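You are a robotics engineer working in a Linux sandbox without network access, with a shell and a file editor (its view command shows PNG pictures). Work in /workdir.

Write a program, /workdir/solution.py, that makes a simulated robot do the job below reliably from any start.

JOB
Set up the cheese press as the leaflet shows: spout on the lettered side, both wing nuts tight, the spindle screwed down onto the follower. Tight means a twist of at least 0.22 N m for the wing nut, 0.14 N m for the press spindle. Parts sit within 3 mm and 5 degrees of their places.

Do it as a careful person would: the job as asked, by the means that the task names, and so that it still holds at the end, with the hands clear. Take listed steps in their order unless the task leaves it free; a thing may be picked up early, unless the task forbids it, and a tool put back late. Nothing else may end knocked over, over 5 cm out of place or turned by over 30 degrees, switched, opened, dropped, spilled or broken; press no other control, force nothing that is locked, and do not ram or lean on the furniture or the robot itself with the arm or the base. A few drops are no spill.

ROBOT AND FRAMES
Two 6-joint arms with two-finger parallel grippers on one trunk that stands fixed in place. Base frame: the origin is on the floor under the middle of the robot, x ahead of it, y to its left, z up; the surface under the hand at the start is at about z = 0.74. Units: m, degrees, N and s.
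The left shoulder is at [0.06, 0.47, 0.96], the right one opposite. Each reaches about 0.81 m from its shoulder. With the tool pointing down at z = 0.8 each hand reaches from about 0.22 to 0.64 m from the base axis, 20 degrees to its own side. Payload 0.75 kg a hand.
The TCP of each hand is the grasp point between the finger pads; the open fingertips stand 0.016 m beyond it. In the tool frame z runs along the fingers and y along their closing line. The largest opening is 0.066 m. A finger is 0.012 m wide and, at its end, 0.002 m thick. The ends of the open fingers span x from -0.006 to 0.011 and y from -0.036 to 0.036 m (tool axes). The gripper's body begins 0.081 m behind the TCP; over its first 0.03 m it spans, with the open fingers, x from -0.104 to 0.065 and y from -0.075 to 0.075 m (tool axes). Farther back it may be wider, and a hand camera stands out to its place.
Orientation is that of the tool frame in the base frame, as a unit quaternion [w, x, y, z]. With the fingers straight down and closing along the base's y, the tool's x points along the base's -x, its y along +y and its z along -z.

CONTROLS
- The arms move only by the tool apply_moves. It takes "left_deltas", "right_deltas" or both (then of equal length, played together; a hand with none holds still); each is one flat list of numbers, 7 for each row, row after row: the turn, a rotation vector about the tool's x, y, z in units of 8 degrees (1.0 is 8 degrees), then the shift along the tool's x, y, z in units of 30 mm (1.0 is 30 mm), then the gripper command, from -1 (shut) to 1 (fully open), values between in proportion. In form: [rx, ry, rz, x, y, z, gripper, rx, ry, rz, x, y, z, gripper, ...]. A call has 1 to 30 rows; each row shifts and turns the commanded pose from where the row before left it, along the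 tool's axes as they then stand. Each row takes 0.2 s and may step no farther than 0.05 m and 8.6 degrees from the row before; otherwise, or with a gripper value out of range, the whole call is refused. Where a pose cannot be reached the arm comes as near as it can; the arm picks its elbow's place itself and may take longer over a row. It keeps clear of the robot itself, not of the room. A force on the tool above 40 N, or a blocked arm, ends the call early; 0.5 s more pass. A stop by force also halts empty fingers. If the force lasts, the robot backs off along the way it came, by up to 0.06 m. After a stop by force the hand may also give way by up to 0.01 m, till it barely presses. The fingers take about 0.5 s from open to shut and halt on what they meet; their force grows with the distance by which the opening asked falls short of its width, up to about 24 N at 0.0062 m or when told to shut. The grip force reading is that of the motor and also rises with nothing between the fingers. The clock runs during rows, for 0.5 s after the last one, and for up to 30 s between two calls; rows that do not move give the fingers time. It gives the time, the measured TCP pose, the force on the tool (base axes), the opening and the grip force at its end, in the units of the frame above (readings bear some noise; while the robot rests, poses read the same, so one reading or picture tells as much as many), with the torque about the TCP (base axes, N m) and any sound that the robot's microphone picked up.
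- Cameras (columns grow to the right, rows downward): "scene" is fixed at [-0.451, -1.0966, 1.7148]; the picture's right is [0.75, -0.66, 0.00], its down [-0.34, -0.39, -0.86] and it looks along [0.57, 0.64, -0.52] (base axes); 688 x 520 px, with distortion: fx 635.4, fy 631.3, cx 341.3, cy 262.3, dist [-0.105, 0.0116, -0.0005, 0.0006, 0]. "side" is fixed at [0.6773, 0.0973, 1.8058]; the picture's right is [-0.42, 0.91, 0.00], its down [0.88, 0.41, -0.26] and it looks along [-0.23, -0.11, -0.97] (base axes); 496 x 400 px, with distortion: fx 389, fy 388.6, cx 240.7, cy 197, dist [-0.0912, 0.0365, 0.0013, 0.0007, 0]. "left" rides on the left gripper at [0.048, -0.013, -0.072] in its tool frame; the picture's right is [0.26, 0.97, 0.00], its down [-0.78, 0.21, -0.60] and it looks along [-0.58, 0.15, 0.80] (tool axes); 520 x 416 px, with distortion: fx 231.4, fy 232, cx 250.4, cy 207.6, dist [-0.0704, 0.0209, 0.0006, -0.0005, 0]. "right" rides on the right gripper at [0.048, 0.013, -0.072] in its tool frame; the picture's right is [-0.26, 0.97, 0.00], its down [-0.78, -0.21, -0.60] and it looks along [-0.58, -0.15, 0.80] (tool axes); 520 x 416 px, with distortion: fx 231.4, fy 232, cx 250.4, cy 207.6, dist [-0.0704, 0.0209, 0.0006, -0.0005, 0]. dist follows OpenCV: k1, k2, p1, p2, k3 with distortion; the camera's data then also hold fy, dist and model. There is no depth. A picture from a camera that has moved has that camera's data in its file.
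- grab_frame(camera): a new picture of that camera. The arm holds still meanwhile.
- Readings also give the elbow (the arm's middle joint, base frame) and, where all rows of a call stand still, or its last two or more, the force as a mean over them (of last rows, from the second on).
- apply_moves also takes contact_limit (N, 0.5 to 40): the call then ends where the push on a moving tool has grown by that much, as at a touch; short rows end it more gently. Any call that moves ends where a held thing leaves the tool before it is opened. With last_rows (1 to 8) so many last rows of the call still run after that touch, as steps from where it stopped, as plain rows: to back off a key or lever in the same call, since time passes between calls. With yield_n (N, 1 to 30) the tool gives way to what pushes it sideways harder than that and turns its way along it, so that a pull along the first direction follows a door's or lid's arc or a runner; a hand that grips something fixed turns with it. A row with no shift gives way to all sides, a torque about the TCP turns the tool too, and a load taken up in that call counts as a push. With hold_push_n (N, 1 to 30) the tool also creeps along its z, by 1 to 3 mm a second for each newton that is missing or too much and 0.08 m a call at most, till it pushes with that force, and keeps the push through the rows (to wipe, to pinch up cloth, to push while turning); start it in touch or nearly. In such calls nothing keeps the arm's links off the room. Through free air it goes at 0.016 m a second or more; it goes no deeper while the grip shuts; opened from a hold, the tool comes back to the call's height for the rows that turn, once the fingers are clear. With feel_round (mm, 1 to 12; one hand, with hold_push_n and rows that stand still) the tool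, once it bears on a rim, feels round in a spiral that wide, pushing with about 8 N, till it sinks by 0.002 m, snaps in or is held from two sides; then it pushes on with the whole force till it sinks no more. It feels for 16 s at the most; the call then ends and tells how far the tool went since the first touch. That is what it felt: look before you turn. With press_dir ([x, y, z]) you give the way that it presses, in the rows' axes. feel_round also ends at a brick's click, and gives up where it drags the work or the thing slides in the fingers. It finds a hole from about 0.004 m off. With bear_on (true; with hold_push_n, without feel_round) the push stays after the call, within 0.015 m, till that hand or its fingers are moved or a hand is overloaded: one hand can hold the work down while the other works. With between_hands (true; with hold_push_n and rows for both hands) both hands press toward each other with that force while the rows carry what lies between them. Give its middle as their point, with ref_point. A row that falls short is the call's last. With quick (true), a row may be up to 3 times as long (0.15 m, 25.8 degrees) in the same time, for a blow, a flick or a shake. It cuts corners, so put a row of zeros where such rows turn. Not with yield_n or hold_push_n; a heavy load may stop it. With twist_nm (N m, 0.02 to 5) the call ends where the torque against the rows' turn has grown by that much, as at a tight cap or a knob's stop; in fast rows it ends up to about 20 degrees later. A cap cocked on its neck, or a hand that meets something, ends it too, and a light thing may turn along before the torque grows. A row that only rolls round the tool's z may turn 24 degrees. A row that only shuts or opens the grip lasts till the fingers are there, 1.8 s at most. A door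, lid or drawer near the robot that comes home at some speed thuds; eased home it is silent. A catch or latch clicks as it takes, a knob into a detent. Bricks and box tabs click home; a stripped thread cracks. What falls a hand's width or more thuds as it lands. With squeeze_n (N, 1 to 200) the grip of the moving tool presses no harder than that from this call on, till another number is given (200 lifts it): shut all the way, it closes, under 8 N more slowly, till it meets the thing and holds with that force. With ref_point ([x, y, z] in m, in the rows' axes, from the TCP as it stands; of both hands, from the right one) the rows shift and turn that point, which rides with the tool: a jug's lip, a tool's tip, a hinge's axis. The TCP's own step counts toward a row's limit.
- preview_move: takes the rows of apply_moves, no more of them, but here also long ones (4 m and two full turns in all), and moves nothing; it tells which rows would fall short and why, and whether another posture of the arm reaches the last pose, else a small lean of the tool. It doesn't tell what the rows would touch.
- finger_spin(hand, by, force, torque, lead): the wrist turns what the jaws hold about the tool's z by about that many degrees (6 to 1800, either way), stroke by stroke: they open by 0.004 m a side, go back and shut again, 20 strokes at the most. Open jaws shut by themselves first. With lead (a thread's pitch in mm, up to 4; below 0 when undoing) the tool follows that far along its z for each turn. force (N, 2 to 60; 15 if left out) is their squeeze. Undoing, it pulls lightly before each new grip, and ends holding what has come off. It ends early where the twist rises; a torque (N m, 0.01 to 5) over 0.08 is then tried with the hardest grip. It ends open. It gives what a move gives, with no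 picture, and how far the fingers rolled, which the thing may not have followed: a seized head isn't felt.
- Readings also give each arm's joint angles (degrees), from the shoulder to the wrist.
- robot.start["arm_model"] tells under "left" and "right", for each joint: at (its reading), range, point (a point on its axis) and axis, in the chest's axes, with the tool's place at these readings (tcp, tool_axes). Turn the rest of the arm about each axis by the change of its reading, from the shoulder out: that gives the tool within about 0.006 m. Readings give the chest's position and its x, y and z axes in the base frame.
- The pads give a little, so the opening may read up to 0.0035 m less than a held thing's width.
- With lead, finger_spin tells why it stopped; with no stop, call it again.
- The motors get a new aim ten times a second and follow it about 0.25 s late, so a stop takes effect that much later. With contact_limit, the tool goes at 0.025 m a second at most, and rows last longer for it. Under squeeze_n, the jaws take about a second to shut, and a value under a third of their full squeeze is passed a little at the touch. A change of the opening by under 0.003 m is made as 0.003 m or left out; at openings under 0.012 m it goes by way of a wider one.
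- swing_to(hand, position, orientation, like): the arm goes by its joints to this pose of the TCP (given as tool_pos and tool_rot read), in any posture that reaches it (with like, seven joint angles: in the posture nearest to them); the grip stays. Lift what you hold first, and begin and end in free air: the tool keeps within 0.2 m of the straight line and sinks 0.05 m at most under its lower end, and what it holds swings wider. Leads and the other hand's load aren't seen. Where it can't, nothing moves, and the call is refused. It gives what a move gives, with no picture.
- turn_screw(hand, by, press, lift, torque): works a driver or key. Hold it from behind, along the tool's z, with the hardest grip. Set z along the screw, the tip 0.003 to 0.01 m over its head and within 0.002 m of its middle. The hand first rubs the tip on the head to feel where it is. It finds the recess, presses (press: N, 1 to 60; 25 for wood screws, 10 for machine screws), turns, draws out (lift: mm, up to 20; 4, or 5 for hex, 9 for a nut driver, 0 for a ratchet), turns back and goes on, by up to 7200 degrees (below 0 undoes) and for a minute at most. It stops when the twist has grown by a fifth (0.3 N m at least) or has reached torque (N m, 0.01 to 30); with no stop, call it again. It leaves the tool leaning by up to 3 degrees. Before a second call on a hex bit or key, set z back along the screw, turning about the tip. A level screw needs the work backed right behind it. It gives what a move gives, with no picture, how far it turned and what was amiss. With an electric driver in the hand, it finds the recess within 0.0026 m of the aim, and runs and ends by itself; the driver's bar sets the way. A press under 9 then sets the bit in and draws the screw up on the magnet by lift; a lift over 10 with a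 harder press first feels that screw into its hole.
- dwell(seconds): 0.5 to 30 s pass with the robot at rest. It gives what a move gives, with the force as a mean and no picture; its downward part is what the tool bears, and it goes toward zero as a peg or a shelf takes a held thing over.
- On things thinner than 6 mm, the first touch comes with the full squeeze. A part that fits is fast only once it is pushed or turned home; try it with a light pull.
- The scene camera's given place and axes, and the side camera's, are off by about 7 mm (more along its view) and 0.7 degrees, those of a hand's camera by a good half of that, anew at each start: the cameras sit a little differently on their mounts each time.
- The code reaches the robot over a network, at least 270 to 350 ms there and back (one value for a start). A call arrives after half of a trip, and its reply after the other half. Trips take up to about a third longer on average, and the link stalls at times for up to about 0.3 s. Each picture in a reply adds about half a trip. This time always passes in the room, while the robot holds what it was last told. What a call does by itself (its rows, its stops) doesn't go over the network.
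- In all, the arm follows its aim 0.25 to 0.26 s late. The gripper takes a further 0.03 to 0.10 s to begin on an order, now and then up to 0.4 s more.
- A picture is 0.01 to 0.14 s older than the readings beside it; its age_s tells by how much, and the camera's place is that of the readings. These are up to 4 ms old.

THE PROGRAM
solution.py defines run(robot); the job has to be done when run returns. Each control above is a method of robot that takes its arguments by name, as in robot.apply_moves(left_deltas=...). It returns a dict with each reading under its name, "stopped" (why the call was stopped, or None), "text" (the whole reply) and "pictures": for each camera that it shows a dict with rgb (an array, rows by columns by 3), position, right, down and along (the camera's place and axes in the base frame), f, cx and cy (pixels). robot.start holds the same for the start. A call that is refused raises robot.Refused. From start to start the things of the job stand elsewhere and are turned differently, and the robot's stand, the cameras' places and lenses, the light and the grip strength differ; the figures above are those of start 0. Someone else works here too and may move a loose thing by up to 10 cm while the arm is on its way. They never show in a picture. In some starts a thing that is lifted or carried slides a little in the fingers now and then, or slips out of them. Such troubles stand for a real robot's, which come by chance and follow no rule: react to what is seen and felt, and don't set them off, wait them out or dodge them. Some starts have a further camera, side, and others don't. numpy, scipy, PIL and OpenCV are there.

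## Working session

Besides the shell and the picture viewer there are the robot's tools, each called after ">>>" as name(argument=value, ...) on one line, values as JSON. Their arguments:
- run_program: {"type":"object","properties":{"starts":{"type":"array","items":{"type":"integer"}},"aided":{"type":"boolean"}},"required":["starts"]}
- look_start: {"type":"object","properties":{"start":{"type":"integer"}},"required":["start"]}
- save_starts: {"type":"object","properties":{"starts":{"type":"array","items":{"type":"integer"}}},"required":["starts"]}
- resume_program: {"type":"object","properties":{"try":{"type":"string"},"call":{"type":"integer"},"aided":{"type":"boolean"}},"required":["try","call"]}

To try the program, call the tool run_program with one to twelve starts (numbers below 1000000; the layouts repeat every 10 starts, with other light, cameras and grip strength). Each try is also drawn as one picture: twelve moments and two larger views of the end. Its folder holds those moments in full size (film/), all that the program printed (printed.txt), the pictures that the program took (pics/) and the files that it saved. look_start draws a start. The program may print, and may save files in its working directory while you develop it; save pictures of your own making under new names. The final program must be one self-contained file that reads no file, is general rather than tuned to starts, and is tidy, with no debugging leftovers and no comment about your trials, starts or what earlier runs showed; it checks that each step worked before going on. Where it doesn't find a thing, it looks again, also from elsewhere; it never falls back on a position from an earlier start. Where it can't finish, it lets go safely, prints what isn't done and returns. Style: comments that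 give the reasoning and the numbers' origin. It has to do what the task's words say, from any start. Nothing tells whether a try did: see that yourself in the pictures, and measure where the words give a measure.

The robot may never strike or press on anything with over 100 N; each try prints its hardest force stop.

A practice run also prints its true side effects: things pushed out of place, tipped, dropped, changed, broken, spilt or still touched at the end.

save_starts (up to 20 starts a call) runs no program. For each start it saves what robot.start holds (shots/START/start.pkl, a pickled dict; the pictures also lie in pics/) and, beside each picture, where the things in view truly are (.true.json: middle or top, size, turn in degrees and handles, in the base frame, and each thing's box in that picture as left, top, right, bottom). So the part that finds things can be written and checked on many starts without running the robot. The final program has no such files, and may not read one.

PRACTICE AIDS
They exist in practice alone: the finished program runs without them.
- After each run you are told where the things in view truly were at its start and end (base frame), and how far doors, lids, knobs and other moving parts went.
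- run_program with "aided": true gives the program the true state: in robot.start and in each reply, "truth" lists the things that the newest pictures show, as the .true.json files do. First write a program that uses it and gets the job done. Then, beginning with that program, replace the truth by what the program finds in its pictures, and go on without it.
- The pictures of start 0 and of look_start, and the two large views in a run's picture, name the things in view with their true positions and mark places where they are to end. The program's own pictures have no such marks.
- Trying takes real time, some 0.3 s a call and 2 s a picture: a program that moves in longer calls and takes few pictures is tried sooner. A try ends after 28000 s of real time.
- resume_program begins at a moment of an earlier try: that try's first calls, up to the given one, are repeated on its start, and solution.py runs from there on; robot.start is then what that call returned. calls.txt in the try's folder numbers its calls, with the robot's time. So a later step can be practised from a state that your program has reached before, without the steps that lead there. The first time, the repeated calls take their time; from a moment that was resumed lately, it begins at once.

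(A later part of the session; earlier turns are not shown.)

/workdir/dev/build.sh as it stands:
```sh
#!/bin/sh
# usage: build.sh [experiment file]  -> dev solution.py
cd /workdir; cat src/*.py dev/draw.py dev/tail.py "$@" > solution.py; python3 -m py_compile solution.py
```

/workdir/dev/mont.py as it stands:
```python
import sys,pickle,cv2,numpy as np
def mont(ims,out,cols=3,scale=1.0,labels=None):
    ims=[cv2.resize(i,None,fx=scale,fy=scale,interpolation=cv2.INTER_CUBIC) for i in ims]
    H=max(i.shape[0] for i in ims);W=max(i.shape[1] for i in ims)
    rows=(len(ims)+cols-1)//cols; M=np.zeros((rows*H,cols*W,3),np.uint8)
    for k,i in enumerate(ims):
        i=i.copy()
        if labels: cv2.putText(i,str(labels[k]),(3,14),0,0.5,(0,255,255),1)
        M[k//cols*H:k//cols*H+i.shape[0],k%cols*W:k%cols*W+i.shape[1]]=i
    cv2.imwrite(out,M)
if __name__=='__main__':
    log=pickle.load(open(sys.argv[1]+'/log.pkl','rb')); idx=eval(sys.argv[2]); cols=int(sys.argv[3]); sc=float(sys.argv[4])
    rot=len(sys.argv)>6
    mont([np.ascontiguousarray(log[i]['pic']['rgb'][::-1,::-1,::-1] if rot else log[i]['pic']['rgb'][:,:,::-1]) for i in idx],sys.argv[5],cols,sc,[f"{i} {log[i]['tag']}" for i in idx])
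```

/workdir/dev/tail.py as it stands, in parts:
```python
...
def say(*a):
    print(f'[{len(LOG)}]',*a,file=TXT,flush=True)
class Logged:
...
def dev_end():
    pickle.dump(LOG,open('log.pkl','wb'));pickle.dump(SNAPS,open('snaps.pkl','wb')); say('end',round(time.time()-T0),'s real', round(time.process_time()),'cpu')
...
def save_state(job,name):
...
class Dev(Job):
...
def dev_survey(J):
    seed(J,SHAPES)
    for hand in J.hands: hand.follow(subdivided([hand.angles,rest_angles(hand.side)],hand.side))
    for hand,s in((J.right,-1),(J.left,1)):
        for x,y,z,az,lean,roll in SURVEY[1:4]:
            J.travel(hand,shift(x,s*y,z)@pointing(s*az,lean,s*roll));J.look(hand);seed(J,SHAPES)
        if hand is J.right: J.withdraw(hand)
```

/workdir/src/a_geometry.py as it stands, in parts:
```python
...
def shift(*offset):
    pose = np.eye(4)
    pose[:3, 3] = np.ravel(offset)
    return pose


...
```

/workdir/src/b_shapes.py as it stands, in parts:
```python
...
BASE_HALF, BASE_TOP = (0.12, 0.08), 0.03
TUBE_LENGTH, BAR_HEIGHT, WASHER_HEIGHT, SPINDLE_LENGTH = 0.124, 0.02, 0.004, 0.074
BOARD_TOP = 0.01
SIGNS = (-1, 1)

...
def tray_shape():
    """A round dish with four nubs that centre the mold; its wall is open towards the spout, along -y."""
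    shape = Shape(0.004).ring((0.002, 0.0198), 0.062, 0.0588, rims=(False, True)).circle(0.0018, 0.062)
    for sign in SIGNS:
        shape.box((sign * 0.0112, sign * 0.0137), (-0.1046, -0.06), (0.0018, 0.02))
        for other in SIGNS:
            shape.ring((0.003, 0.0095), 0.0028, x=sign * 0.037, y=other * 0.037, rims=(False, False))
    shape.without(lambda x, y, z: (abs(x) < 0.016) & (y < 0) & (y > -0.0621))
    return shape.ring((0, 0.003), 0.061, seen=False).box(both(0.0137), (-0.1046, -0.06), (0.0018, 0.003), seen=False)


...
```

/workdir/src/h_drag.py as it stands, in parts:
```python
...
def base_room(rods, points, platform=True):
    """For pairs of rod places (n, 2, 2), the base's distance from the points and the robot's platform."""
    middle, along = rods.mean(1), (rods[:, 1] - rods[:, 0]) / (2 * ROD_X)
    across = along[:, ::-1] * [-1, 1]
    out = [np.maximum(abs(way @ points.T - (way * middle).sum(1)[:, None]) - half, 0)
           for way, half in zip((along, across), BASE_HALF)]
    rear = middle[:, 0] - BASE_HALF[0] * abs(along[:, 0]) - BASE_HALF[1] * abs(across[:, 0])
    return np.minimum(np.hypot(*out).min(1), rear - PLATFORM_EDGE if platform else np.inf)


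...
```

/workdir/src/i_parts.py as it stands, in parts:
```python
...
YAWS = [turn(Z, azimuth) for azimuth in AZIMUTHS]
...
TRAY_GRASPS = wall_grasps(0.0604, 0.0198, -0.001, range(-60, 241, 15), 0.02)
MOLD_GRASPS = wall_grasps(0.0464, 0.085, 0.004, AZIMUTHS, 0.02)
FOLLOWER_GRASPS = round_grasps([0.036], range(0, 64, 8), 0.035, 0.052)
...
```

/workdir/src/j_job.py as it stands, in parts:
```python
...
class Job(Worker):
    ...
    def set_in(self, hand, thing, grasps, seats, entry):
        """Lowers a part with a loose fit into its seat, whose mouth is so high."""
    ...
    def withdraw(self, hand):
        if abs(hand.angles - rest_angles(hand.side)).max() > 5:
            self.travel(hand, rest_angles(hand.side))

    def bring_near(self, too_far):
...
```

```bash
cd /workdir; ls runs | tail -20; cat dev/devlib.py dev/draw.py dev/om.py dev/calls.py; cat shots/0/pics/*scene*.true.json | head -c 3000
```

```text
004_start0
005_start0
005_start16
006_start16
007_start0
007_start1
007_start2
007_start3
007_start4
007_start5
007_start6
007_start7
007_start8
007_start9
008_start0
008_start1
009_start5
010_start0
010_start5
010_start8
import sys,pickle,time,glob,json,os
sys.path.insert(0,'/workdir/dev')
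for _f in sorted(glob.glob('/workdir/src/*.py')): exec(compile(open(_f).read(),_f,'exec'))
exec(open('/workdir/dev/draw.py').read())
from mont import mont
np.set_printoptions(precision=4, suppress=True, linewidth=200)
def load_pic(png):
    d=json.load(open(png[:-4]+'.json')); d['rgb']=np.ascontiguousarray(cv2.imread(png)[:,:,::-1]); return d
def run_pics(run): return [f for f in sorted(glob.glob(f'/workdir/runs/{run}/pics/*.png'),key=lambda f:int(os.path.basename(f).split('_')[0])) if not os.path.basename(f).startswith('000')]
def rpose(r,h):
    M=shift(r[h+'_tool_pos']);M[:3,:3]=Rotation.from_quat(np.roll(r[h+'_tool_rot'],-1)).as_matrix();return M
def after_rows(M,d):
    out=[]
    for row in np.reshape(d,(-1,7)):
        M=M@nudged(np.eye(4),np.r_[row[3:6]*.03,np.radians(row[:3]*8)]);out.append(M)
    return out
class FakeRobot: pass
def run_truth(run):
    L=pickle.load(open(f'/workdir/runs/{run}/log.pkl','rb'));T={}
    for n,k,r in L:
        for t in r.get('truth') or []: T.setdefault((t['name'],tuple(np.round(t['centre'],2))),t)
    return list(T.values())
def snaps(run):
    run=os.path.basename(glob.glob(f'/workdir/runs/{run}*')[0]);S=pickle.load(open(f'/workdir/runs/{run}/snaps.pkl','rb'))
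    for s,f in zip(S,run_pics(run)): s['file']=f
    return S
def snap_view(s):
    v=View(load_pic(s['file']),Thing('cam',None,None,s['camera']));v.cover(fingers_shape(round(s['gap'],3)),s['hand']);return v
def fit_shape(make,par,free,data,prior=spread(2,2),rounds=(4,3,3,2,2,1.5,1.5),psig=.002):
    """data: list of [view,pose,blockers]; refines the poses in place and returns the parameters"""
    par=dict(par)
    for reach in rounds:
        sh=make(**par).done();alt=[make(**{**par,k:par[k]+1e-6}).done() for k in free];n=len(free);H=np.eye(n)/psig**2;g=np.zeros(n);keep=[];Q=[]
        for d in data:
            v,M,bl=d[:3];eye=place(inv(M),v.eye);L=sh.rounded(*sh.outline(eye),eye);P,uv,nr=v.outline(sh,M,bl)
            if len(P)<10: continue
            idx=cKDTree(place(M,L)).query(P)[1];A=[]
            for a in alt:
                La=a.rounded(*a.outline(eye),eye);A.append(((v.project(place(M,La[idx]))-uv)*nr).sum(1)*1e6 if len(La)==len(L) else np.zeros(len(P)))
            A=np.array(A).T.reshape(len(P),n);B=np.einsum('ni,nij->nj',nr,v.flow(P,M[:3,3]));o,c=v.nearest_edges(uv,nr,reach)
            w=np.clip(c/.1,0,1)*(c>.03)/(1+(o/(.3*reach))**2)**2;Hb=np.linalg.inv(B.T@(B*w[:,None])+np.diag(1/prior**2));C=B.T@(A*w[:,None]);gb=B.T@(w*o)
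            H+=A.T@(A*w[:,None])-C.T@Hb@C;g+=A.T@(w*o)-C.T@Hb@gb;keep.append((d,Hb,C,gb));Q.append(np.mean((abs(o)<1)&(c>.03)))
        st=np.linalg.solve(H,g) if n else np.zeros(0)
        for k,x in zip(free,st): par[k]+=x
        for d,Hb,C,gb in keep: d[1]=nudged(d[1],Hb@(gb-C@st))
    print({k:round(float(par[k]),5) for k in free},'sd',np.sqrt(np.diag(np.linalg.inv(H))).round(5),'Q',np.round(Q,2));return par
def show(data,sh,out,cols=3,s=3,size=(600,460)):
    ims=[]
    for d in data:
        v,M,bl=d[:3];im=cv2.resize(np.clip(v.image[:,:,::-1]*1.3,0,255).astype(np.uint8),None,fx=s,fy=s,interpolation=cv2.INTER_CUBIC);P,uv,nr=v.outline(sh,M,bl)
        if not len(P): continue
        o,c=v.nearest_edges(uv,nr,2)
        for p,ok in zip(uv,(abs(o)<1)&(c>.03)): cv2.circle(im,tuple(((p+.5)*s*16-8).round().astype(int)),20,(0,255,0) if ok else (0,0,255),-1,cv2.LINE_AA,4)
        ims.append(cv2.getRectSubPix(im,size,tuple(np.clip(np.median(uv,0)*s,np.array(size)/2,np.array(im.shape[1::-1])-np.array(size)/2))))
    mont(ims,out,cols)
def gather(kind,runs,make,every=1,minq=.5,minp=40,test=lambda s,t:True):
    data=[]
    for run in runs:
        for s in snaps(run)[::every]:
            for i,t in enumerate(s['things']):
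                if t[0]==kind and s['fits'].get(i,0)>minq and test(s,t):
                    v=snap_view(s);bl=[(SHAPES[o[0]],o[1]) for o in s['things'] if o is not t]
                    f=v.fit(make().done(),t[1],np.diag(spread(1,1)**2),bl);v.maps={}
                    if f.points>minp and f.quality>minq: data.append([v,nudged(t[1],f.twist),bl])
    return data
def defaults(make): return dict(zip(make.__code__.co_varnames,make.__defaults__))
def overlay(view,bodies,s=2,gain=1.2):
    im=cv2.resize(np.clip(view.image[:,:,::-1]*gain,0,255).astype(np.uint8),None,fx=s,fy=s,interpolation=cv2.INTER_CUBIC)
    for k,(m,M) in enumerate(bodies):
        P,uv,n=view.outline(m,M,[b for j,b in enumerate(bodies) if j!=k])
        for p in uv: cv2.circle(im,tuple(((p+.5)*s*16-8).round().astype(int)),12,(255,0,255),-1,cv2.LINE_AA,4)
    m=cv2.resize(view.covered.astype(np.uint8),None,fx=s,fy=s,interpolation=0)
    im[cv2.morphologyEx(m,cv2.MORPH_GRADIENT,np.ones((2,2)))>0]=(0,0,160)
    return im
KIND={'cheese press base':'base','whey tray':'tray','cheese mold':'mold','wooden follower':'follower','crossbar':'crossbar','pillar tube':'tube','press washer':'washer','wing nut':'nut','press spindle':'spindle','press parts board':'board','cheese press leaflet':'leaflet'}
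def truth_pose(t):
    M=shift(t['centre'][0],t['centre'][1],t['foot_top_z'][0])@turn(Z,t['yaw'])
    return M@shift(0,.0215,0) if 'tray' in t['name'] else M
import sys,cv2,glob
sys.path.insert(0,'/workdir/dev')
from mont import mont
# om.py run "idx list" cols scale
run=glob.glob(f'/workdir/runs/{sys.argv[1]}*')[0];idx=eval(sys.argv[2]);fs=sorted(glob.glob(run+'/o/*.jpg'))
mont([cv2.imread(fs[i-1] if i>0 else fs[i]) for i in idx],'/workdir/v/o.png',int(sys.argv[3]),float(sys.argv[4]))
from devlib import *
run=glob.glob(f'/workdir/runs/{sys.argv[1]}*')[0];L=pickle.load(open(run+'/log.pkl','rb'));a,b=int(sys.argv[2]),int(sys.argv[3]);last={}
for i,(n,k,r) in enumerate(L[:b]):
    h='left' if 'left_deltas' in k or k.get('hand')=='left' else 'right'
    if n=='grab_frame':
        if i>=a: print(i+1,'pic',k['camera'])
        continue
    M=rpose(r,h)
    if i>=a and h in last:
        q=joint_angles(h,M);q0=joint_angles(h,last[h]);s=''
        if n=='apply_moves':
            W=after_rows(last[h],k[h+'_deltas']);s=f"rows {len(W)} cmd {(twist_between(last[h],W[-1])[:3]*1000).round(1)} peak {max([(twist_between(last[h],w)[:3]*1000).round(1) for w in W],key=norm)}"
        t=twist_between(last[h],M)
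        print(i+1,n[:5],h[0],s,'moved',(t[:3]*1000).round(1),np.degrees(t[3:]).round(1),'F',r[h+'_wrist_force'],'Tz',r[h+'_ft_torque'][2],'gap',r[h+'_finger_gap'],{x:y for x,y in k.items() if 'deltas' not in x and x!='squeeze_n'} or '',(r['stopped'] or '')[:40])
    for h in('left','right'): last[h]=rpose(r,h)
{"time_s": 0.0, "things": [{"name": "cheese press base", "centre": [0.55, 0.002, 0.843], "size": [0.24, 0.16, 0.206], "yaw": -94.0, "tilt": 0, "foot_top_z": [0.74, 0.945], "box": [300, 235, 397, 315]}, {"name": "whey tray", "centre": [0.504, 0.221, 0.75], "size": [0.124, 0.167, 0.02], "yaw": -88.0, "tilt": 0, "foot_top_z": [0.74, 0.76], "box": [261, 243, 313, 273]}, {"name": "cheese mold", "centre": [0.46, 0.389, 0.782], "size": [0.096, 0.096, 0.085], "yaw": 69.0, "tilt": 0, "foot_top_z": [0.74, 0.825], "box": [225, 214, 259, 253]}, {"name": "wooden follower", "centre": [0.604, 0.375, 0.762], "size": [0.087, 0.087, 0.045], "yaw": -88.0, "tilt": 0, "foot_top_z": [0.74, 0.785], "box": [269, 218, 296, 239]}, {"name": "crossbar", "centre": [0.355, 0.015, 0.75], "size": [0.23, 0.034, 0.02], "yaw": 49.0, "tilt": 0, "foot_top_z": [0.74, 0.76], "box": [280, 280, 297, 337]}, {"name": "pillar tube", "centre": [0.585, -0.22, 0.812], "size": [0.02, 0.019, 0.124], "yaw": -90.0, "tilt": 0, "foot_top_z": [0.75, 0.874], "box": [410, 270, 422, 315]}, {"name": "press washer", "centre": [0.473, -0.22, 0.762], "size": [0.026, 0.025, 0.004], "yaw": -90.0, "tilt": 0, "foot_top_z": [0.76, 0.764], "box": [378, 322, 390, 330]}, {"name": "pillar tube", "centre": [0.585, -0.29, 0.812], "size": [0.02, 0.019, 0.124], "yaw": -90.0, "tilt": 0, "foot_top_z": [0.75, 0.874], "box": [431, 281, 443, 326]}, {"name": "press washer", "centre": [0.473, -0.29, 0.762], "size": [0.026, 0.025, 0.004], "yaw":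 -90.0, "tilt": 0, "foot_top_z": [0.76, 0.764], "box": [399, 335, 409, 343]}, {"name": "wing nut", "centre": [0.663, -0.318, 0.749], "size": [0.046, 0.017, 0.023], "yaw": -20.0, "tilt": 90, "foot_top_z": [0.74, 0.757], "box": [455, 313, 472, 322]}, {"name": "wing nut", "centre": [0.4, -0.378, 0.749], "size": [0.046, 0.017, 0.023], "yaw": 153.0, "tilt": 90, "foot_top_z": [0.74, 0.757], "box": [399, 369, 419, 380]}, {"name": "press spindle", "centre": [0.639, -0.195, 0.772], "size": [0.044, 0.044, 0.074], "yaw": -64.0, "tilt": 90, "foot_top_z": [0.75, 0.794], "box": [409, 286, 428, 307]}, {"name": "press parts board", "centre": [0.53, -0.3, 0.762], "size": [0.22, 0.18, 0.045], "yaw": -90.0, "tilt": 0, "foot_top_z": [0.74, 0.785], "box": [366, 305, 480, 376]}, {"name": "cheese press leaflet", "centre": [0.82, -0.087, 0.873], "size": [0.42, 0.193, 0.265], "yaw": -91.0, "tilt": 0, "foot_top_z": [0.74, 1.005], "box": [364, 157, 517, 308]}]}
```

View /workdir/start0/pics/000_scene.png

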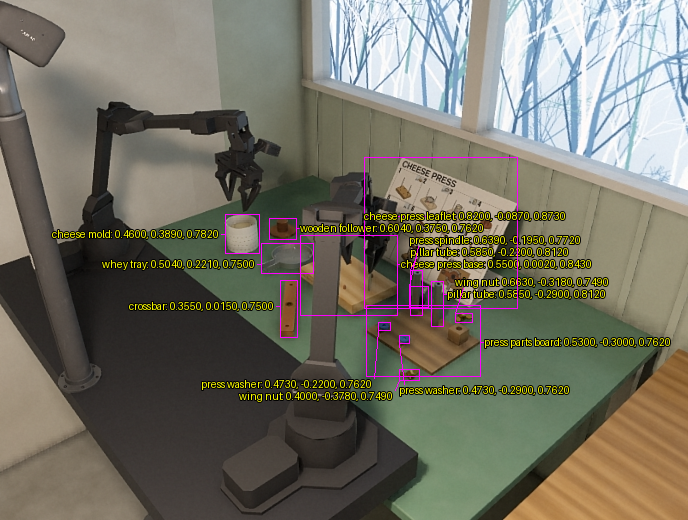

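View /workdir/start0/pics/000_side.png

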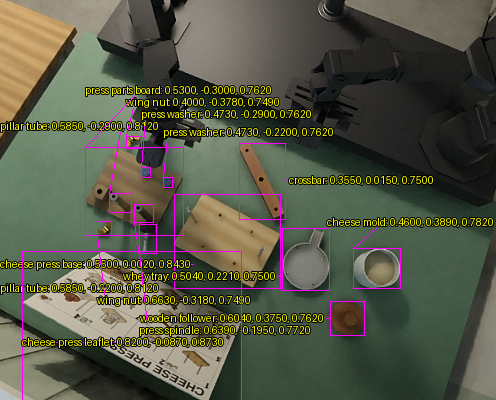

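```bash
cd /workdir; python3 - <<'E'
s=open('src/h_drag.py').read()
s=s.replace("""    rear = middle[:, 0] - BASE_HALF[0] * abs(along[:, 0]) - BASE_HALF[1] * abs(across[:, 0])
""","""    rear = middle[:, 0] - np.maximum(BASE_HALF[0] * abs(along[:, 0]) + BASE_HALF[1] * abs(across[:, 0]),
                                     SPOUT_LENGTH * across[:, 0] + 0.014 * abs(along[:, 0]))
""")
open('src/h_drag.py','w').write(s)
s=open('src/b_shapes.py').read()
s=s.replace("BOARD_TOP = 0.01\n","BOARD_TOP, SPOUT_LENGTH = 0.01, 0.1046\n").replace("(-0.1046, -0.06)","(-SPOUT_LENGTH, -0.06)")
open('src/b_shapes.py','w').write(s)
E
cat > dev/e4.py <<'E'
def run(robot):
    robot=Logged(robot);J=Dev(robot)
    try:
        dev_survey(J);N={t.name:t for t in J.things}
        J.bring_near(too_far_from_left)
        save_state(J,'nearleft')
        J.withdraw(J.right)
        J.set_in(J.left,N['tray'],TRAY_GRASPS,[shift(0,0,BASE_TOP)],.013)
        save_state(J,'tray')
        J.set_in(J.left,N['mold'],MOLD_GRASPS,[shift(0,0,.032)@y for y in YAWS],.018)
        save_state(J,'mold')
        J.set_in(J.left,N['follower'],FOLLOWER_GRASPS,[shift(0,0,.09)@y for y in YAWS],.027)
        save_state(J,'filled')
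        J.bring_near(too_far_from_right)
        J.withdraw(J.left)
        save_state(J,'near')
    except Exception: say(traceback.format_exc())
    dev_end()
E
sh dev/build.sh dev/e4.py; cat dev/t5.py; timeout 500 python3 dev/t5.py
```

```text
from devlib import *
ims=[]
for st in range(10):
    TT=run_truth(f'007_start{st}');th=[Thing(KIND[t['name']],SHAPES[KIND[t['name']]],None,truth_pose(t)) for t in TT if KIND[t['name']] in SHAPES]
    base=[t for t in th if t.name=='base'][0];pts0=ground_points([t for t in th if t.name not in('base','crossbar')]);pts=ground_points([t for t in th if t.name not in('base','crossbar','tray','mold','follower')])
    rods=place(base.pose,np.array([[-ROD_X,0,0],[ROD_X,0,0]]))[:,:2];t0=time.time();p1=plan_drags(rods,pts0,too_far_from_left);mid=p1[-1][1][-1];plan=p1+plan_drags(mid,pts,too_far_from_right)
    end=plan[-1][1][-1];print(st,len(p1),too_far_from_left(mid[None]).round(3),len(plan),round(time.time()-t0,1),too_far_from_right(end[None]).round(3),base_room(end[None],pts).round(3),end.mean(0),round(heading(end[1]-end[0])))
    im=np.full((350,500,3),255,np.uint8);px=lambda p:(int(250-p[1]*450),int(420-p[0]*500*.9-30))
    for p in pts0: cv2.circle(im,px(p),2,(0,0,0),-1)
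    for p in ground_points([t for t in th if t.name=='crossbar']): cv2.circle(im,px(p),2,(0,150,255),-1)
    def box(r,c):
        M=shift(*r.mean(0),0)@turn(Z,heading(r[1]-r[0]));cv2.polylines(im,[np.array([px(p) for p in place(M,np.array([[-.12,-.08,0],[.12,-.08,0],[.12,.08,0],[-.12,.08,0]]))])],True,c)
    box(rods,(128,128,128))
    for (k,w),c in zip(plan,[(255,0,0),(0,160,0),(0,0,255),(255,0,255),(0,160,160),(160,160,0),(0,0,0)]): box(w[-1],c);cv2.arrowedLine(im,px(w[0][k]),px(w[-1][k]),c)
    cv2.line(im,px((.185,-.6)),px((.185,.6)),(0,0,0));ims.append(im)
mont(ims,'/workdir/v/drag.png',4,0.8)
0 2 [0.] 4 1.0 [0.] [0.031] [ 0.3238 -0.17  ] -90
1 1 [0.001] 2 0.3 [0.009] [0.029] [ 0.364  -0.0623] 144
2 2 [0.] 6 1.4 [0.] [0.027] [ 0.2957 -0.1243] 92
3 2 [0.] 4 2.1 [0.] [0.026] [ 0.3264 -0.1548] -109
4 2 [0.] 4 0.9 [0.003] [0.021] [ 0.2949 -0.1107] 88
5 1 [0.] 4 0.7 [0.] [0.02] [ 0.2859 -0.2038] 90
6 1 [0.] 4 1.8 [0.034] [0.016] [ 0.3218 -0.0604] 0
7 1 [0.] 3 0.4 [0.] [0.028] [ 0.3183 -0.1521] -90
8 2 [0.] 4 0.7 [0.] [0.035] [ 0.3259 -0.1757] -103
9 2 [0.] 4 0.5 [0.] [0.023] [ 0.3375 -0.169 ] -120
```

>>> run_program(starts=[0,1,4,6], aided=true)

```text
start 0: the program ran to its end; ended at 495 s after 257 calls; force stops 0; side effects: none; picture: runs/011_start0/film.png
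truly, at the start (base frame, m): cheese press base middle [0.55, 0.002, 0.843], turned -94.0 degrees; whey tray middle [0.504, 0.221, 0.75], turned -88.0 degrees; cheese mold middle [0.46, 0.389, 0.782], turned 69.0 degrees; wooden follower middle [0.604, 0.375, 0.762], turned -88.0 degrees; crossbar middle [0.355, 0.015, 0.75], turned 49.0 degrees; pillar tube middle [0.585, -0.22, 0.812], turned -90.0 degrees; press washer middle [0.473, -0.22, 0.762], turned -90.0 degrees; pillar tube middle [0.585, -0.29, 0.812], turned -90.0 degrees; press washer middle [0.473, -0.29, 0.762], turned -90.0 degrees; wing nut middle [0.663, -0.318, 0.749], turned -20.0 degrees; wing nut middle [0.4, -0.378, 0.749], turned 153.0 degrees; press spindle middle [0.639, -0.195, 0.772], turned -64.0 degrees; press parts board middle [0.53, -0.3, 0.762], turned -90.0 degrees; cheese press leaflet middle [0.82, -0.087, 0.873], turned -91.0 degrees
truly, at the end (base frame, m): cheese press base middle [0.342, -0.022, 0.843], turned -83.0 degrees; whey tray middle [0.321, -0.027, 0.785], turned -82.0 degrees; cheese mold middle [0.343, -0.026, 0.821], turned 40.0 degrees; wooden follower middle [0.344, -0.028, 0.859], turned 154.0 degrees; crossbar middle [0.443, -0.528, 0.75], turned 0.0 degrees; pillar tube middle [0.585, -0.22, 0.812], turned -90.0 degrees; press washer middle [0.473, -0.22, 0.762], turned -90.0 degrees; pillar tube middle [0.585, -0.29, 0.812], turned -90.0 degrees; press washer middle [0.473, -0.29, 0.762], turned -90.0 degrees; wing nut middle [0.663, -0.318, 0.749], turned -20.0 degrees; wing nut middle [0.4, -0.378, 0.749], turned 153.0 degrees; press spindle middle [0.639, -0.195, 0.772], turned -64.0 degrees; press parts board middle [0.53, -0.3, 0.762], turned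 -90.0 degrees

start 1: the program ran to its end; ended at 443 s after 214 calls; force stops 1, the hardest at 40 N; side effects: none; picture: runs/011_start1/film.png
truly, at the start (base frame, m): cheese press base middle [0.53, -0.023, 0.843], turned 154.0 degrees; whey tray middle [0.571, 0.201, 0.75], turned -88.0 degrees; cheese mold middle [0.315, 0.216, 0.782], turned 128.0 degrees; wooden follower middle [0.619, 0.355, 0.762], turned 91.0 degrees; crossbar middle [0.3, -0.079, 0.75], turned 102.0 degrees; pillar tube middle [0.601, -0.25, 0.812], turned -94.0 degrees; press washer middle [0.49, -0.242, 0.762], turned -94.0 degrees; pillar tube middle [0.597, -0.319, 0.812], turned -94.0 degrees; press washer middle [0.485, -0.312, 0.762], turned -94.0 degrees; wing nut middle [0.605, -0.435, 0.759], turned -11.0 degrees; wing nut middle [0.403, -0.24, 0.749], turned -108.0 degrees; press spindle middle [0.4, -0.396, 0.762], turned -94.0 degrees; press parts board middle [0.541, -0.326, 0.762], turned -94.0 degrees
truly, at the end (base frame, m): cheese press base middle [0.256, 0.073, 0.843], turned 89.0 degrees; whey tray middle [0.275, 0.074, 0.785], turned 92.0 degrees; cheese mold middle [0.325, 0.24, 0.782], turned 137.0 degrees; wooden follower middle [0.362, 0.0, 0.783], turned 39.0 degrees; crossbar middle [0.436, -0.561, 0.75], turned 0.0 degrees; pillar tube middle [0.601, -0.25, 0.812], turned -94.0 degrees; press washer middle [0.49, -0.242, 0.762], turned -94.0 degrees; pillar tube middle [0.597, -0.319, 0.812], turned -94.0 degrees; press washer middle [0.485, -0.312, 0.762], turned -94.0 degrees; wing nut middle [0.605, -0.435, 0.759], turned -11.0 degrees; wing nut middle [0.403, -0.24, 0.749], turned -108.0 degrees; press spindle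 middle [0.4, -0.396, 0.762], turned -94.0 degrees; press parts board middle [0.541, -0.326, 0.762], turned -94.0 degrees

start 4: the program ran to its end; ended at 218 s after 99 calls; force stops 0; side effects: none; picture: runs/011_start4/film.png
truly, at the start (base frame, m): cheese press base middle [0.558, -0.011, 0.843], turned 79.0 degrees; whey tray middle [0.572, 0.209, 0.75], turned 90.0 degrees; cheese mold middle [0.396, 0.352, 0.782], turned -52.0 degrees; wooden follower middle [0.676, 0.401, 0.762], turned 146.0 degrees; crossbar middle [0.315, 0.024, 0.75], turned 124.0 degrees; pillar tube middle [0.585, -0.22, 0.812], turned -90.0 degrees; press washer middle [0.473, -0.22, 0.762], turned -90.0 degrees; pillar tube middle [0.585, -0.29, 0.812], turned -90.0 degrees; press washer middle [0.473, -0.29, 0.762], turned -90.0 degrees; wing nut middle [0.388, -0.262, 0.749], turned 80.0 degrees; wing nut middle [0.609, -0.448, 0.749], turned 102.0 degrees; press spindle middle [0.673, -0.207, 0.762], turned 64.0 degrees; press parts board middle [0.53, -0.3, 0.762], turned -90.0 degrees
truly, at the end (base frame, m): cheese press base middle [0.537, -0.023, 0.843], turned 69.0 degrees; whey tray middle [0.659, 0.188, 0.75], turned 91.0 degrees; cheese mold middle [0.396, 0.352, 0.782], turned -52.0 degrees; wooden follower middle [0.676, 0.401, 0.762], turned 146.0 degrees; crossbar middle [0.464, -0.565, 0.75], turned 180.0 degrees; pillar tube middle [0.585, -0.22, 0.812], turned -90.0 degrees; press washer middle [0.473, -0.22, 0.762], turned -90.0 degrees; pillar tube middle [0.585, -0.29, 0.812], turned -90.0 degrees; press washer middle [0.473, -0.29, 0.762], turned -90.0 degrees; wing nut middle [0.388, -0.262, 0.749], turned 80.0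 degrees; wing nut middle [0.609, -0.448, 0.749], turned 102.0 degrees; press spindle middle [0.673, -0.207, 0.762], turned 64.0 degrees; press parts board middle [0.53, -0.3, 0.762], turned -90.0 degrees

start 6: the program ran to its end; ended at 315 s after 165 calls; force stops 0; side effects: none; picture: runs/011_start6/film.png
truly, at the start (base frame, m): cheese press base middle [0.547, 0.009, 0.843], turned -90.0 degrees; whey tray middle [0.5, 0.284, 0.75], turned -93.0 degrees; cheese mold middle [0.458, 0.433, 0.782], turned 146.0 degrees; wooden follower middle [0.743, 0.368, 0.762], turned -85.0 degrees; crossbar middle [0.379, 0.051, 0.75], turned -106.0 degrees; pillar tube middle [0.524, -0.21, 0.812], turned -94.0 degrees; press washer middle [0.412, -0.203, 0.762], turned -94.0 degrees; pillar tube middle [0.52, -0.279, 0.812], turned -94.0 degrees; press washer middle [0.408, -0.272, 0.762], turned -94.0 degrees; wing nut middle [0.356, -0.416, 0.749], turned 89.0 degrees; wing nut middle [0.621, -0.389, 0.749], turned 61.0 degrees; press spindle middle [0.316, -0.319, 0.754], turned 147.0 degrees; press parts board middle [0.464, -0.286, 0.762], turned -94.0 degrees
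truly, at the end (base frame, m): cheese press base middle [0.384, 0.102, 0.843], turned -32.0 degrees; whey tray middle [0.373, 0.083, 0.785], turned -31.0 degrees; cheese mold middle [0.383, 0.101, 0.821], turned 163.0 degrees; wooden follower middle [0.384, 0.1, 0.859], turned 163.0 degrees; crossbar middle [0.406, -0.562, 0.75], turned 0.0 degrees; pillar tube middle [0.524, -0.21, 0.812], turned -94.0 degrees; press washer middle [0.412, -0.203, 0.762], turned -94.0 degrees; pillar tube middle [0.52, -0.279, 0.812], turned -94.0 degrees; press washer middle [0.408, -0.272, 0.762], turned -94.0 degrees; wing nut middle [0.356, -0.416, 0.749], turned 89.0 degrees; wing nut middle [0.621, -0.389, 0.749], turned 61.0 degrees; press spindle middle [0.316, -0.319, 0.754], turned 147.0 degrees; press parts board middle [0.464, -0.286, 0.762], turned -94.0 degrees
```

```bash
cd /workdir; for s in 0 1 4 6; do echo == $s; grep -v -e "look " -e "] drag " runs/011_start$s/dev.txt | cut -c1-190; done
```

```text
== 0
[15] plan [(np.int64(0), array([ 0.474, -0.018])), (np.int64(0), array([0.4  , 0.042]))]
[16] TAKE crossbar right lean 0 [57.9991 58.459  51.7758  2.3811 68.3358 13.4351]
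[29] took 0.0336 [2.4 0.  3.5] [-0. -0.  0.]
[62] dragged [-2.1  3.   2. ] [-0.   0.1  0.2]
[62] plan [(np.int64(0), array([0.396, 0.044]))]
[80] dragged [ 7.3  2.4 -0. ] [-0.1 -0.   6.3]
[80] plan []
[80] CHECKPOINT nearleft call 80
[80] TAKE tray left lean 0 [-29.3867  38.939   91.4251   0.4302  47.1326  88.6295]
[89] took 0.0021 [-1.2  0.   0.5] [ 0.  0. -0.]
[99] above [ 1.6 -2.  20. ] [-0.4 -0.2 -0. ]
[100]   down [ 2.5 -2.  14.9] [-0.4 -0.4  0. ] [ 0.2 -0.8  0.7]
[101]   down [-0.3 -0.2  8.2] [-0.2  0.   0.1] [ 1.2 -0.5  0.6]
[102]   down [-0.3  0.3  2.2] [ 0.1  0.1 -0.1] [-1.8  2.4  0.3]
[103]   down [-0.1 -0.7 -0.4] [-0.2 -0.1 -0.1] [-3.6  6.7  7. ]
[104]   down [ 0.4 -2.1 -0.5] [-0.6 -0.3  0.1] [-3.7  4.4 15.7]
[105]   down [ 0.6 -3.2 -0.8] [-0.6 -0.5  0. ] [-6.9  8.8 20.2]
[110] seated tray [ 2.2 -0.1  0.3] [ 0.1 -0.   0.4]
[110] CHECKPOINT tray call 110
[110] TAKE mold left lean 0 [ -6.7684  26.2831 100.819    0.2794  50.35    29.5239]
[118] took 0.0032 [2.5 0.  1.4] [-0. -0.  0.]
[125] above [ 0.5  0.8 22.8] [ 0.  -0.   0.1]
[126]   down [ 1.4 -0.2 15. ] [-0.1 -0.2  0.1] [ 1.  -0.5 -1.2]
[127]   down [ 2.  -0.6  7.8] [-0.1 -0.2  0.1] [ 0.1 -0.4 -1.1]
[128]   down [ 1.6 -0.8  2.1] [-0.2 -0.1  0.2] [-1.3  2.2  0.8]
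[129]   down [ 2.8 -1.3  1.5] [-0.3 -0.4 -0.1] [ 1.7 -0.3 12.3]
[130]   down [ 3.6 -1.5  1.3] [-0.4 -0.9  0.1] [ 0.   1.6 13.9]
[135] seated mold [3.5 0.8 2.2] [ 0.   0.  -0.1]
[135] CHECKPOINT mold call 135
[135] TAKE follower left lean 8 [-10.3788  47.161   71.655   -0.2236  50.9833   3.1823]
[144] took 0.0347 [2.  0.  1.6] [0. 0. 0.]
[154] above [ 1.   0.4 33.1] [-0.  -0.1  0.2]
[155]   down [ 0.1 -0.5 27.1] [-0.3 -0.2 -0.2] [-2.7  4.5 -0.1]
[156]   down [-0.5 -0.8 21.7] [-0.3 -0.   0.2] [-3.3  3.9 -0.3]
[157]   down [-0.3  0.5 13.2] [ 0.3 -0.1 -0.4] [-5.   6.6 -1. ]
[158]   down [ 1.1 -1.   8. ] [-0.3 -0.2  0. ] [ 1.8 -1.1  1.3]
[159]   down [ 1.  -0.7  4.6] [-0.5 -0.   0.3] [-2.   1.5  4.8]
[160]   down [ 2.1 -1.5  3.6] [-0.4 -0.4  0.2] [-4.9  6.5  8.9]
[161]   down [ 2.5 -2.1  3.3] [-0.7 -0.8  0.2] [ 1.9 -2.4 17.5]
[169] above [ 0.7 -0.2 33.4] [-0.4 -0.3  0. ]
[170]   down [ 1.1  0.5 29.1] [-0.3 -0.4 -0.1] [-0.6  1.1  1.3]
[171]   down [ 0.8 -0.6 21.6] [-0.3 -0.1  0.2] [-5.5  5.4 -0.1]
[172]   down [ 0.8 -0.2 14.7] [-0.  -0.1  0. ] [ 0.2 -0.6  2.6]
[173]   down [-0.1  0.7  7.2] [0.  0.  0.1] [ 1.1 -1.6  1.6]
[174]   down [ 0.2 -1.   3.7] [-0.2 -0.3 -0.1] [-1.8  0.9  6.5]
[175]   down [ 1.1 -2.1  3.4] [-0.6 -0.5 -0.1] [ 1.3 -2.1 13.5]
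[176]   down [ 1.1 -2.2  3.3] [-0.6 -0.5 -0.1] [ 0.1 -0.9 14.8]
[185] above [ 1.3 -1.5 37.2] [-0.5 -0.4 -0.3]
[186]   down [ 2.  -1.4 30.6] [-0.4 -0.6  0.4] [-3.7  4.1  0. ]
[187]   down [-0.8  0.1 24.8] [-0.3  0.1 -0.1] [ 2.9 -1.5  1.9]
[188]   down [ 0.9  0.4 19.6] [-0.1 -0.1  0.2] [1.5 0.  1.9]
[189]   down [ 1.1  0.1 14.3] [-0.2 -0.2 -0.1] [ 0.1 -1.2  2. ]
[190]   down [0.4 0.4 6. ] [ 0.3  0.  -0.1] [-1.1  1.6 -0.5]
[191]   down [ 1.7 -2.1  3.2] [-0.3 -0.3  0.1] [ 2.8 -2.5 10.3]
[192]   down [ 1.6 -2.3  3.1] [-0.9 -0.6  0. ] [-3.   4.2  6. ]
[193]   down [ 2.4 -3.1  3. ] [-0.5 -0.4 -0.1] [-5.7  7.6  7.8]
[199] above [-0.2  0.4 32.1] [0.  0.2 0. ]
[200]   down [ 1.  -0.3 26.7] [-0.1 -0.3  0.1] [ 0.3 -1.5  1.8]
[201]   down [-0.2 -1.1 20.6] [-0.2 -0.   0.1] [ 1.4 -2.2  1.5]
[202]   down [-0.1 -0.7 13.4] [-0.2 -0.2 -0.4] [ 0.8 -0.7  1. ]
[203]   down [ 0.1 -0.4  4.7] [ 0.1  0.1 -0.1] [-0.6  0.7  1.4]
[204]   down [ 1.6 -2.1  3. ] [-0.3 -0.3 -0. ] [ 1.8 -2.2 11.2]
[205]   down [ 1.8 -2.5  2.8] [-0.9 -0.7  0.2] [-1.3  0.6 11.5]
[210] seated follower [4.3 0.9 4.4] [-0.5 -0.6  0. ]
[210] CHECKPOINT filled call 210
[210] plan [(np.int64(1), array([ 0.309, -0.096])), (np.int64(1), array([ 0.321, -0.192]))]
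[229] STOPPED apply_moves stopped in row 5 (right hand): the held thing left the tool; the commanded pose is now the measured one
[238] dragged [0. 0. 0.] [0. 0. 0.]
[238] plan [(np.int64(1), array([ 0.321, -0.193]))]
[257] dragged [0. 0. 0.] [0. 0. 0.]
[257] plan []
[257] CHECKPOINT near call 257
[257] end 511 s real 32 cpu
== 1
[15] plan [(np.int64(1), array([0.348, 0.   ]))]
[16] TAKE crossbar right lean 0 [ 57.8857  38.0791  93.5174   2.1365  48.5155 -48.4017]
[27] took 0.0337 [-0.5  0.   0.8] [-0.  0. -0.]
[55] STOPPED apply_moves stopped in row 4 (left hand): the held thing left the tool; the commanded pose is now the measured one
[62] dragged [0. 0. 0.] [0. 0. 0.]
[62] plan []
[62] CHECKPOINT nearleft call 62
[62] TAKE tray left lean 0 [ -32.2825   57.6122   54.1134    1.0256   67.924  -153.8264]
[72] took 0.002 [-0.3  0.   3.4] [-0.  0. -0.]
[80] above [ 0.   0.4 18.9] [-0.1  0.  -0.1]
[81]   down [ 2.4 -0.4 14. ] [-0.3 -0.5  0.1] [-1.   1.1  1.2]
[82]   down [ 2.7 -0.3 10.9] [-0.4 -0.3  0.2] [-0.4  2.8  4.7]
[83]   down [3.2 0.2 8.8] [-0.4 -0.3  0.3] [ 0.1  1.7 10.5]
[84]   down [2.8 0.4 6.5] [-0.2 -0.1  0.3] [-0.1  3.  15. ]
[85]   down [3.3 0.2 4.9] [-0.2 -0.6  0.1] [-1.   6.6 17.7]
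[86]   down [ 3.3 -0.   4.9] [-0.3 -0.5 -0. ] [-3.5 12.9 22.7]
[90] above [-0.1 -1.1 18.4] [-0.1  0.1  0.2]
[91]   down [-0.7 -0.1 11.9] [-0.2 -0.  -0.3] [ 0.1 -0.1  0.8]
[92]   down [ 0.9 -0.5  7.3] [-0.2 -0.4 -0.4] [-3.9  5.8  1.4]
[93]   down [ 3.  -2.2  6.8] [-0.6 -0.5  0.4] [-5.1  8.5  8.6]
[94]   down [ 2.6 -2.   5.8] [-0.5 -0.3  0.2] [-3.7  4.9 13.1]
[101] above [ 0.2 -0.5 18.6] [-0.1  0.   0. ]
[102]   down [ 0.7  0.  12. ] [-0.3 -0.1  0.1] [-0.5 -0.5  1. ]
[103]   down [ 1.7 -1.2  7.7] [-0.1 -0.1  0.1] [-3.6  6.7  2.6]
[104]   down [ 2.9 -2.7  6.5] [-0.9 -0.6  0.1] [ 1.2 -2.  12.1]
[105]   down [ 2.9 -2.6  6.4] [-0.9 -0.6  0.1] [ 2.3 -3.4 12.2]
[110] above [-0.3  0.9 18.1] [0.2 0.2 0.1]
[111]   down [-0.5  1.5 11.4] [-0.   0.   0.1] [-0.6  0.4  1.5]
[112]   down [ 1.8 -1.7  8.1] [-0.5 -0.4  0.1] [-2.3  2.9  2.2]
[113]   down [ 1.6 -1.5  6.6] [-0.3 -0.2 -0. ] [-1.2  0.  10.8]
[114]   down [ 1.8 -1.4  5.4] [-0.6 -0.3  0.2] [-4.3  6.3 14.7]
[119] seated tray [-2.9  3.4  7.1] [ 2.9 -0.4  1.7]
[119] CHECKPOINT tray call 119
[119] TAKE mold left lean 0 [-43.258   23.4971 106.2154   0.9181  50.6264  69.132 ]
[126] STOPPED apply_moves stopped in row 5 (left hand): the force on the tool passed its limit at 40 N (the readings are from after the stop); the commanded pose is now the measured one
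[127] took 0.0 [ 6.9 -0.  17.2] [-0. -0.  0.]
[136] above [-0.3 -0.3 22. ] [ 0.1 -0.   0. ]
[137]   down [-0.5  0.7 14.1] [ 0.1 -0.   0. ] [-0.8  0.6  2.4]
[138]   down [-0.2 -0.   6.7] [0.1 0.  0. ] [ 0.8 -0.1  2.7]
[139]   down [ 0.2  0.2 -0. ] [0.1 0.  0.1] [ 0.8 -0.6  1.6]
[140]   down [-0.6  0.8 -8.4] [ 0.1  0.  -0.5] [-0.9 -0.5  2.2]
[145] seated mold [ 0.5 -2.  -8.2] [-0.4 -0.  -0.4]
[145] CHECKPOINT mold call 145
[145] TAKE follower left lean 8 [-11.8651  51.9621  62.6853   0.6784  57.9011   2.7957]
[154] took 0.0343 [1.2 0.  0.9] [-0.  0.  0.]
[164] above [ 1.9  1.8 31.2] [ 0.2 -0.3  0.2]
[165]   down [ 1.2  0.3 26.5] [-0.  -0.1 -0.2] [-0.7  0.8  1.4]
[166]   down [ 0.9  0.7 19. ] [0.3 0.1 0.2] [-2.2  2.8  1.8]
[167]   down [ 0.2  0.3 12.4] [0.  0.1 0.1] [ 0.8 -1.6  1.7]
[168]   down [-0.2  0.3  5.3] [-0.  -0.1 -0.2] [ 0.9 -0.8  1.9]
[169]   down [ 0.2 -0.7 -1. ] [-0.1 -0.3 -0.1] [ 0.5 -1.2  2.3]
[170]   down [-0.5  0.2 -9.9] [0.2 0.1 0.2] [-3.5  5.1  0.3]
[175] seated follower [-0.1 -0.6 -8.9] [-0.2 -0.1  0.1]
[175] CHECKPOINT filled call 175
[175] plan [(np.int64(0), array([ 0.38 , -0.069])), (np.int64(1), array([ 0.355, -0.076]))]
[194] dragged [-7.2 13.   0.2] [-0. -0. -2.]
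[194] plan [(np.int64(1), array([ 0.356, -0.072]))]
[213] dragged [-18.1  -0.9   1.5] [-0.  -0.1  2.1]
[213] plan []
[214] CHECKPOINT near call 214
[214] end 429 s real 31 cpu
== 4
[15] plan [(np.int64(0), array([ 0.374, -0.058])), (np.int64(1), array([0.375, 0.041]))]
[16] TAKE crossbar right lean 0 [ 61.0696  55.091   59.1978   2.5341  67.5357 120.5592]
[26] took 0.0333 [-0.2 -0.   2. ] [-0.  0. -0.]
[48] STOPPED apply_moves stopped in row 4 (right hand): the held thing left the tool; the commanded pose is now the measured one
[61] dragged [0. 0. 0.] [0. 0. 0.]
[61] plan [(np.int64(1), array([0.375, 0.041]))]
[84] dragged [0. 0. 0.] [0. 0. 0.]
[84] plan []
[84] CHECKPOINT nearleft call 84
[84] TAKE tray left lean 0 [-29.8502  43.3377  82.7937   3.1753  51.9456  90.3311]
[97] took 0.0 [-0.8  0.  -1.7] [ 0. -0.  0.]
[99] Traceback (most recent call last):
  File "solution.py", line 1316, in run
    J.set_in(J.left,N['tray'],TRAY_GRASPS,[shift(0,0,BASE_TOP)],.013)
    ~~~~~~~~^^^^^^^^^^^^^^^^^^^^^^^^^^^^^^^^^^^^^^^^^^^^^^^^^^^^^^^^^
  File "solution.py", line 1137, in set_in
    self.travel(hand, goal(entry + 0.025))
    ~~~~~~~~~~~^^^^^^^^^^^^^^^^^^^^^^^^^^^
  File "solution.py", line 861, in travel
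    raise Trouble(f'no free way for the {hand.side} hand')
<run_path>.Trouble: no free way for the left hand

[99] end 188 s real 18 cpu
== 6
[15] plan [(np.int64(0), array([0.377, 0.105]))]
[16] TAKE crossbar right lean 24 [ 55.161   52.18    69.1026  13.6766  37.4177 152.0072]
[24] took 0.0336 [ 0.4  0.  -0.2] [ 0.  0. -0.]
[59] dragged [ 6.7 -2.5  2.3] [-0.2  0.1 10.9]
[59] plan []
[59] CHECKPOINT nearleft call 59
[59] TAKE tray left lean 0 [-18.5386  54.3011  59.9411  -0.8195  66.7416  59.0563]
[69] took 0.0021 [-0.1  0.   0.7] [-0. -0.  0.]
[77] above [ 0.7  0.6 18.6] [-0.  -0.2 -0.3]
[78]   down [ 1.9 -0.5 13.3] [-0.4 -0.4  0.2] [ 2.  -1.3  0.5]
[79]   down [-0.1  0.9  4.1] [ 0.3  0.1 -0. ] [-3.2  4.1 -1. ]
[80]   down [ 0.9 -0.6 -0.6] [-0.  -0.2 -0.2] [-1.1  0.9  4.7]
[81]   down [ 1.5 -0.8 -0.9] [-0.2 -0.3 -0.2] [-1.1  4.  16.7]
[82]   down [ 2.4 -1.  -2. ] [-0.7 -0.5 -0.6] [-1.6  2.4 20.7]
[87] seated tray [ 1.5 -0.6 -0.4] [-0.1 -0.4 -3.7]
[87] CHECKPOINT tray call 87
[87] TAKE mold left lean 0 [  0.2776  26.6576 100.1744  -0.8001  54.0675  34.1482]
[94] took 0.003 [0.5 0.  0.6] [-0. -0. -0.]
[104] above [ 1.3  1.1 21.5] [ 0.2 -0.   0.1]
[105]   down [ 2.6 -0.7 17.5] [-0.1 -0.3 -0. ] [ 0.5 -0.5 -0.7]
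[106]   down [ 0.2 -0.8 11.4] [-0.3  0.  -0.1] [ 0.6  0.  -1.3]
[107]   down [0.9 0.7 4.6] [ 0.2 -0.1 -0.2] [ 1.  -1.1 -1.2]
[108]   down [ 1.1 -0.3  2.2] [-0.1 -0.2  0. ] [0.6 0.8 9.2]
[109]   down [ 2.1 -1.8  2.5] [-0.5 -0.5  0.1] [-0.5  1.6 17.5]
[110]   down [ 2.3 -2.1  2.6] [-0.6 -0.6  0.1] [-3.6  4.7 19.7]
[115] seated mold [ 1.9 -1.   2.2] [-0.1  0.2 -0.1]
[115] CHECKPOINT mold call 115
[115] TAKE follower left lean 40 [-7.8454 60.9987 52.6891 -3.2717 27.0004  3.7842]
[124] took 0.0345 [-2. -0. -0.] [-0. -0.  0.]
[131] above [ 0.5 -0.1 32. ] [-0.   0.1  0.2]
[132]   down [-0.   0.1 27.3] [-0.1 -0.3  0.1] [ 3.5 -2.1  2.7]
[133]   down [-0.   0.3 19.5] [ 0.2 -0.   0. ] [ 1.7 -0.4  1.6]
[134]   down [-0.4  0.2 13.1] [0.1 0.1 0.4] [ 2.4 -1.1  1.7]
[135]   down [-0.6  0.4  5.9] [ 0.1  0.  -0.1] [0.4 0.6 1.2]
[136]   down [-0.1 -0.1  3.6] [-0.2  0.4  0.5] [-1.3  1.4  8.4]
[137]   down [ 0.4 -0.8  3.4] [-0.5  0.2  0.4] [-2.4  2.7 14.7]
[138]   down [ 1.8 -2.   3.2] [-0.6 -0.4  0.5] [-2.3  4.3 21. ]
[143] above [ 0.5  0.  32.4] [-0.  -0.   0.1]
[144]   down [ 0.1 -1.  26.8] [-0.4 -0.1 -0. ] [ 1.1 -0.4  2.2]
[145]   down [ 0.9 -0.4 20.5] [-0.1 -0.1 -0. ] [ 1.5 -0.4  1.8]
[146]   down [-0.2 -0.5 13.5] [ 0.2  0.2 -0.2] [-0.9  0.3  2.3]
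[147]   down [-1.3 -0.   6.1] [-0.2  0.1 -0.1] [ 0.9 -0.1  1.8]
[148]   down [ 0.8 -1.3  3.2] [-0.6 -0.2  0.1] [-3.1  3.4  6.3]
[149]   down [ 0.9 -1.5  3. ] [-0.5 -0.   0.2] [-8.4  6.7 11.9]
[150]   down [ 1.1 -1.8  3. ] [-0.6  0.1  0.3] [-3.8  4.1 17.2]
[154] above [ 0.5  0.1 32.7] [-0.1  0.1  0.1]
[155]   down [ 0.2 -0.1 25.1] [0.2 0.3 0.3] [-0.6  0.8  0.6]
[156]   down [-0.7 -1.  19.1] [-0.4  0.1 -0.1] [ 0.8 -0.2  2.3]
[157]   down [-0.7 -0.  11. ] [-0.   0.2 -0.1] [-1.6  1.2  1.5]
[158]   down [ 1.  -1.   4.7] [0.1 0.1 0.3] [0.4 0.1 2.3]
[159]   down [ 0.9 -1.6  2.9] [-0.5  0.2  0.3] [0.4 0.5 8.4]
[160]   down [ 0.8 -1.9  2.9] [-0.8  0.3  0.6] [-0.5  1.7 13.9]
[165] seated follower [ 1.2 -1.2  4.5] [-1.6 -0.3  0.5]
[165] CHECKPOINT filled call 165
[165] plan [(np.int64(1), array([0.407, 0.178])), (np.int64(0), array([ 0.362, -0.001])), (np.int64(0), array([ 0.342, -0.035])), (np.int64(1), array([ 0.303, -0.028])), (np.int64(1), array(
[165] Traceback (most recent call last):
  File "solution.py", line 1322, in run
    J.bring_near(too_far_from_right)
    ~~~~~~~~~~~~^^^^^^^^^^^^^^^^^^^^
  File "solution.py", line 1232, in bring_near
    self.drag(*plan[0])
    ~~~~~~~~~^^^^^^^^^^
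  File "solution.py", line 1199, in drag
    hand, tools = cheapest(options)
    ^^^^^^^^^^^
TypeError: cannot unpack non-iterable NoneType object

[165] end 330 s real 22 cpu
```

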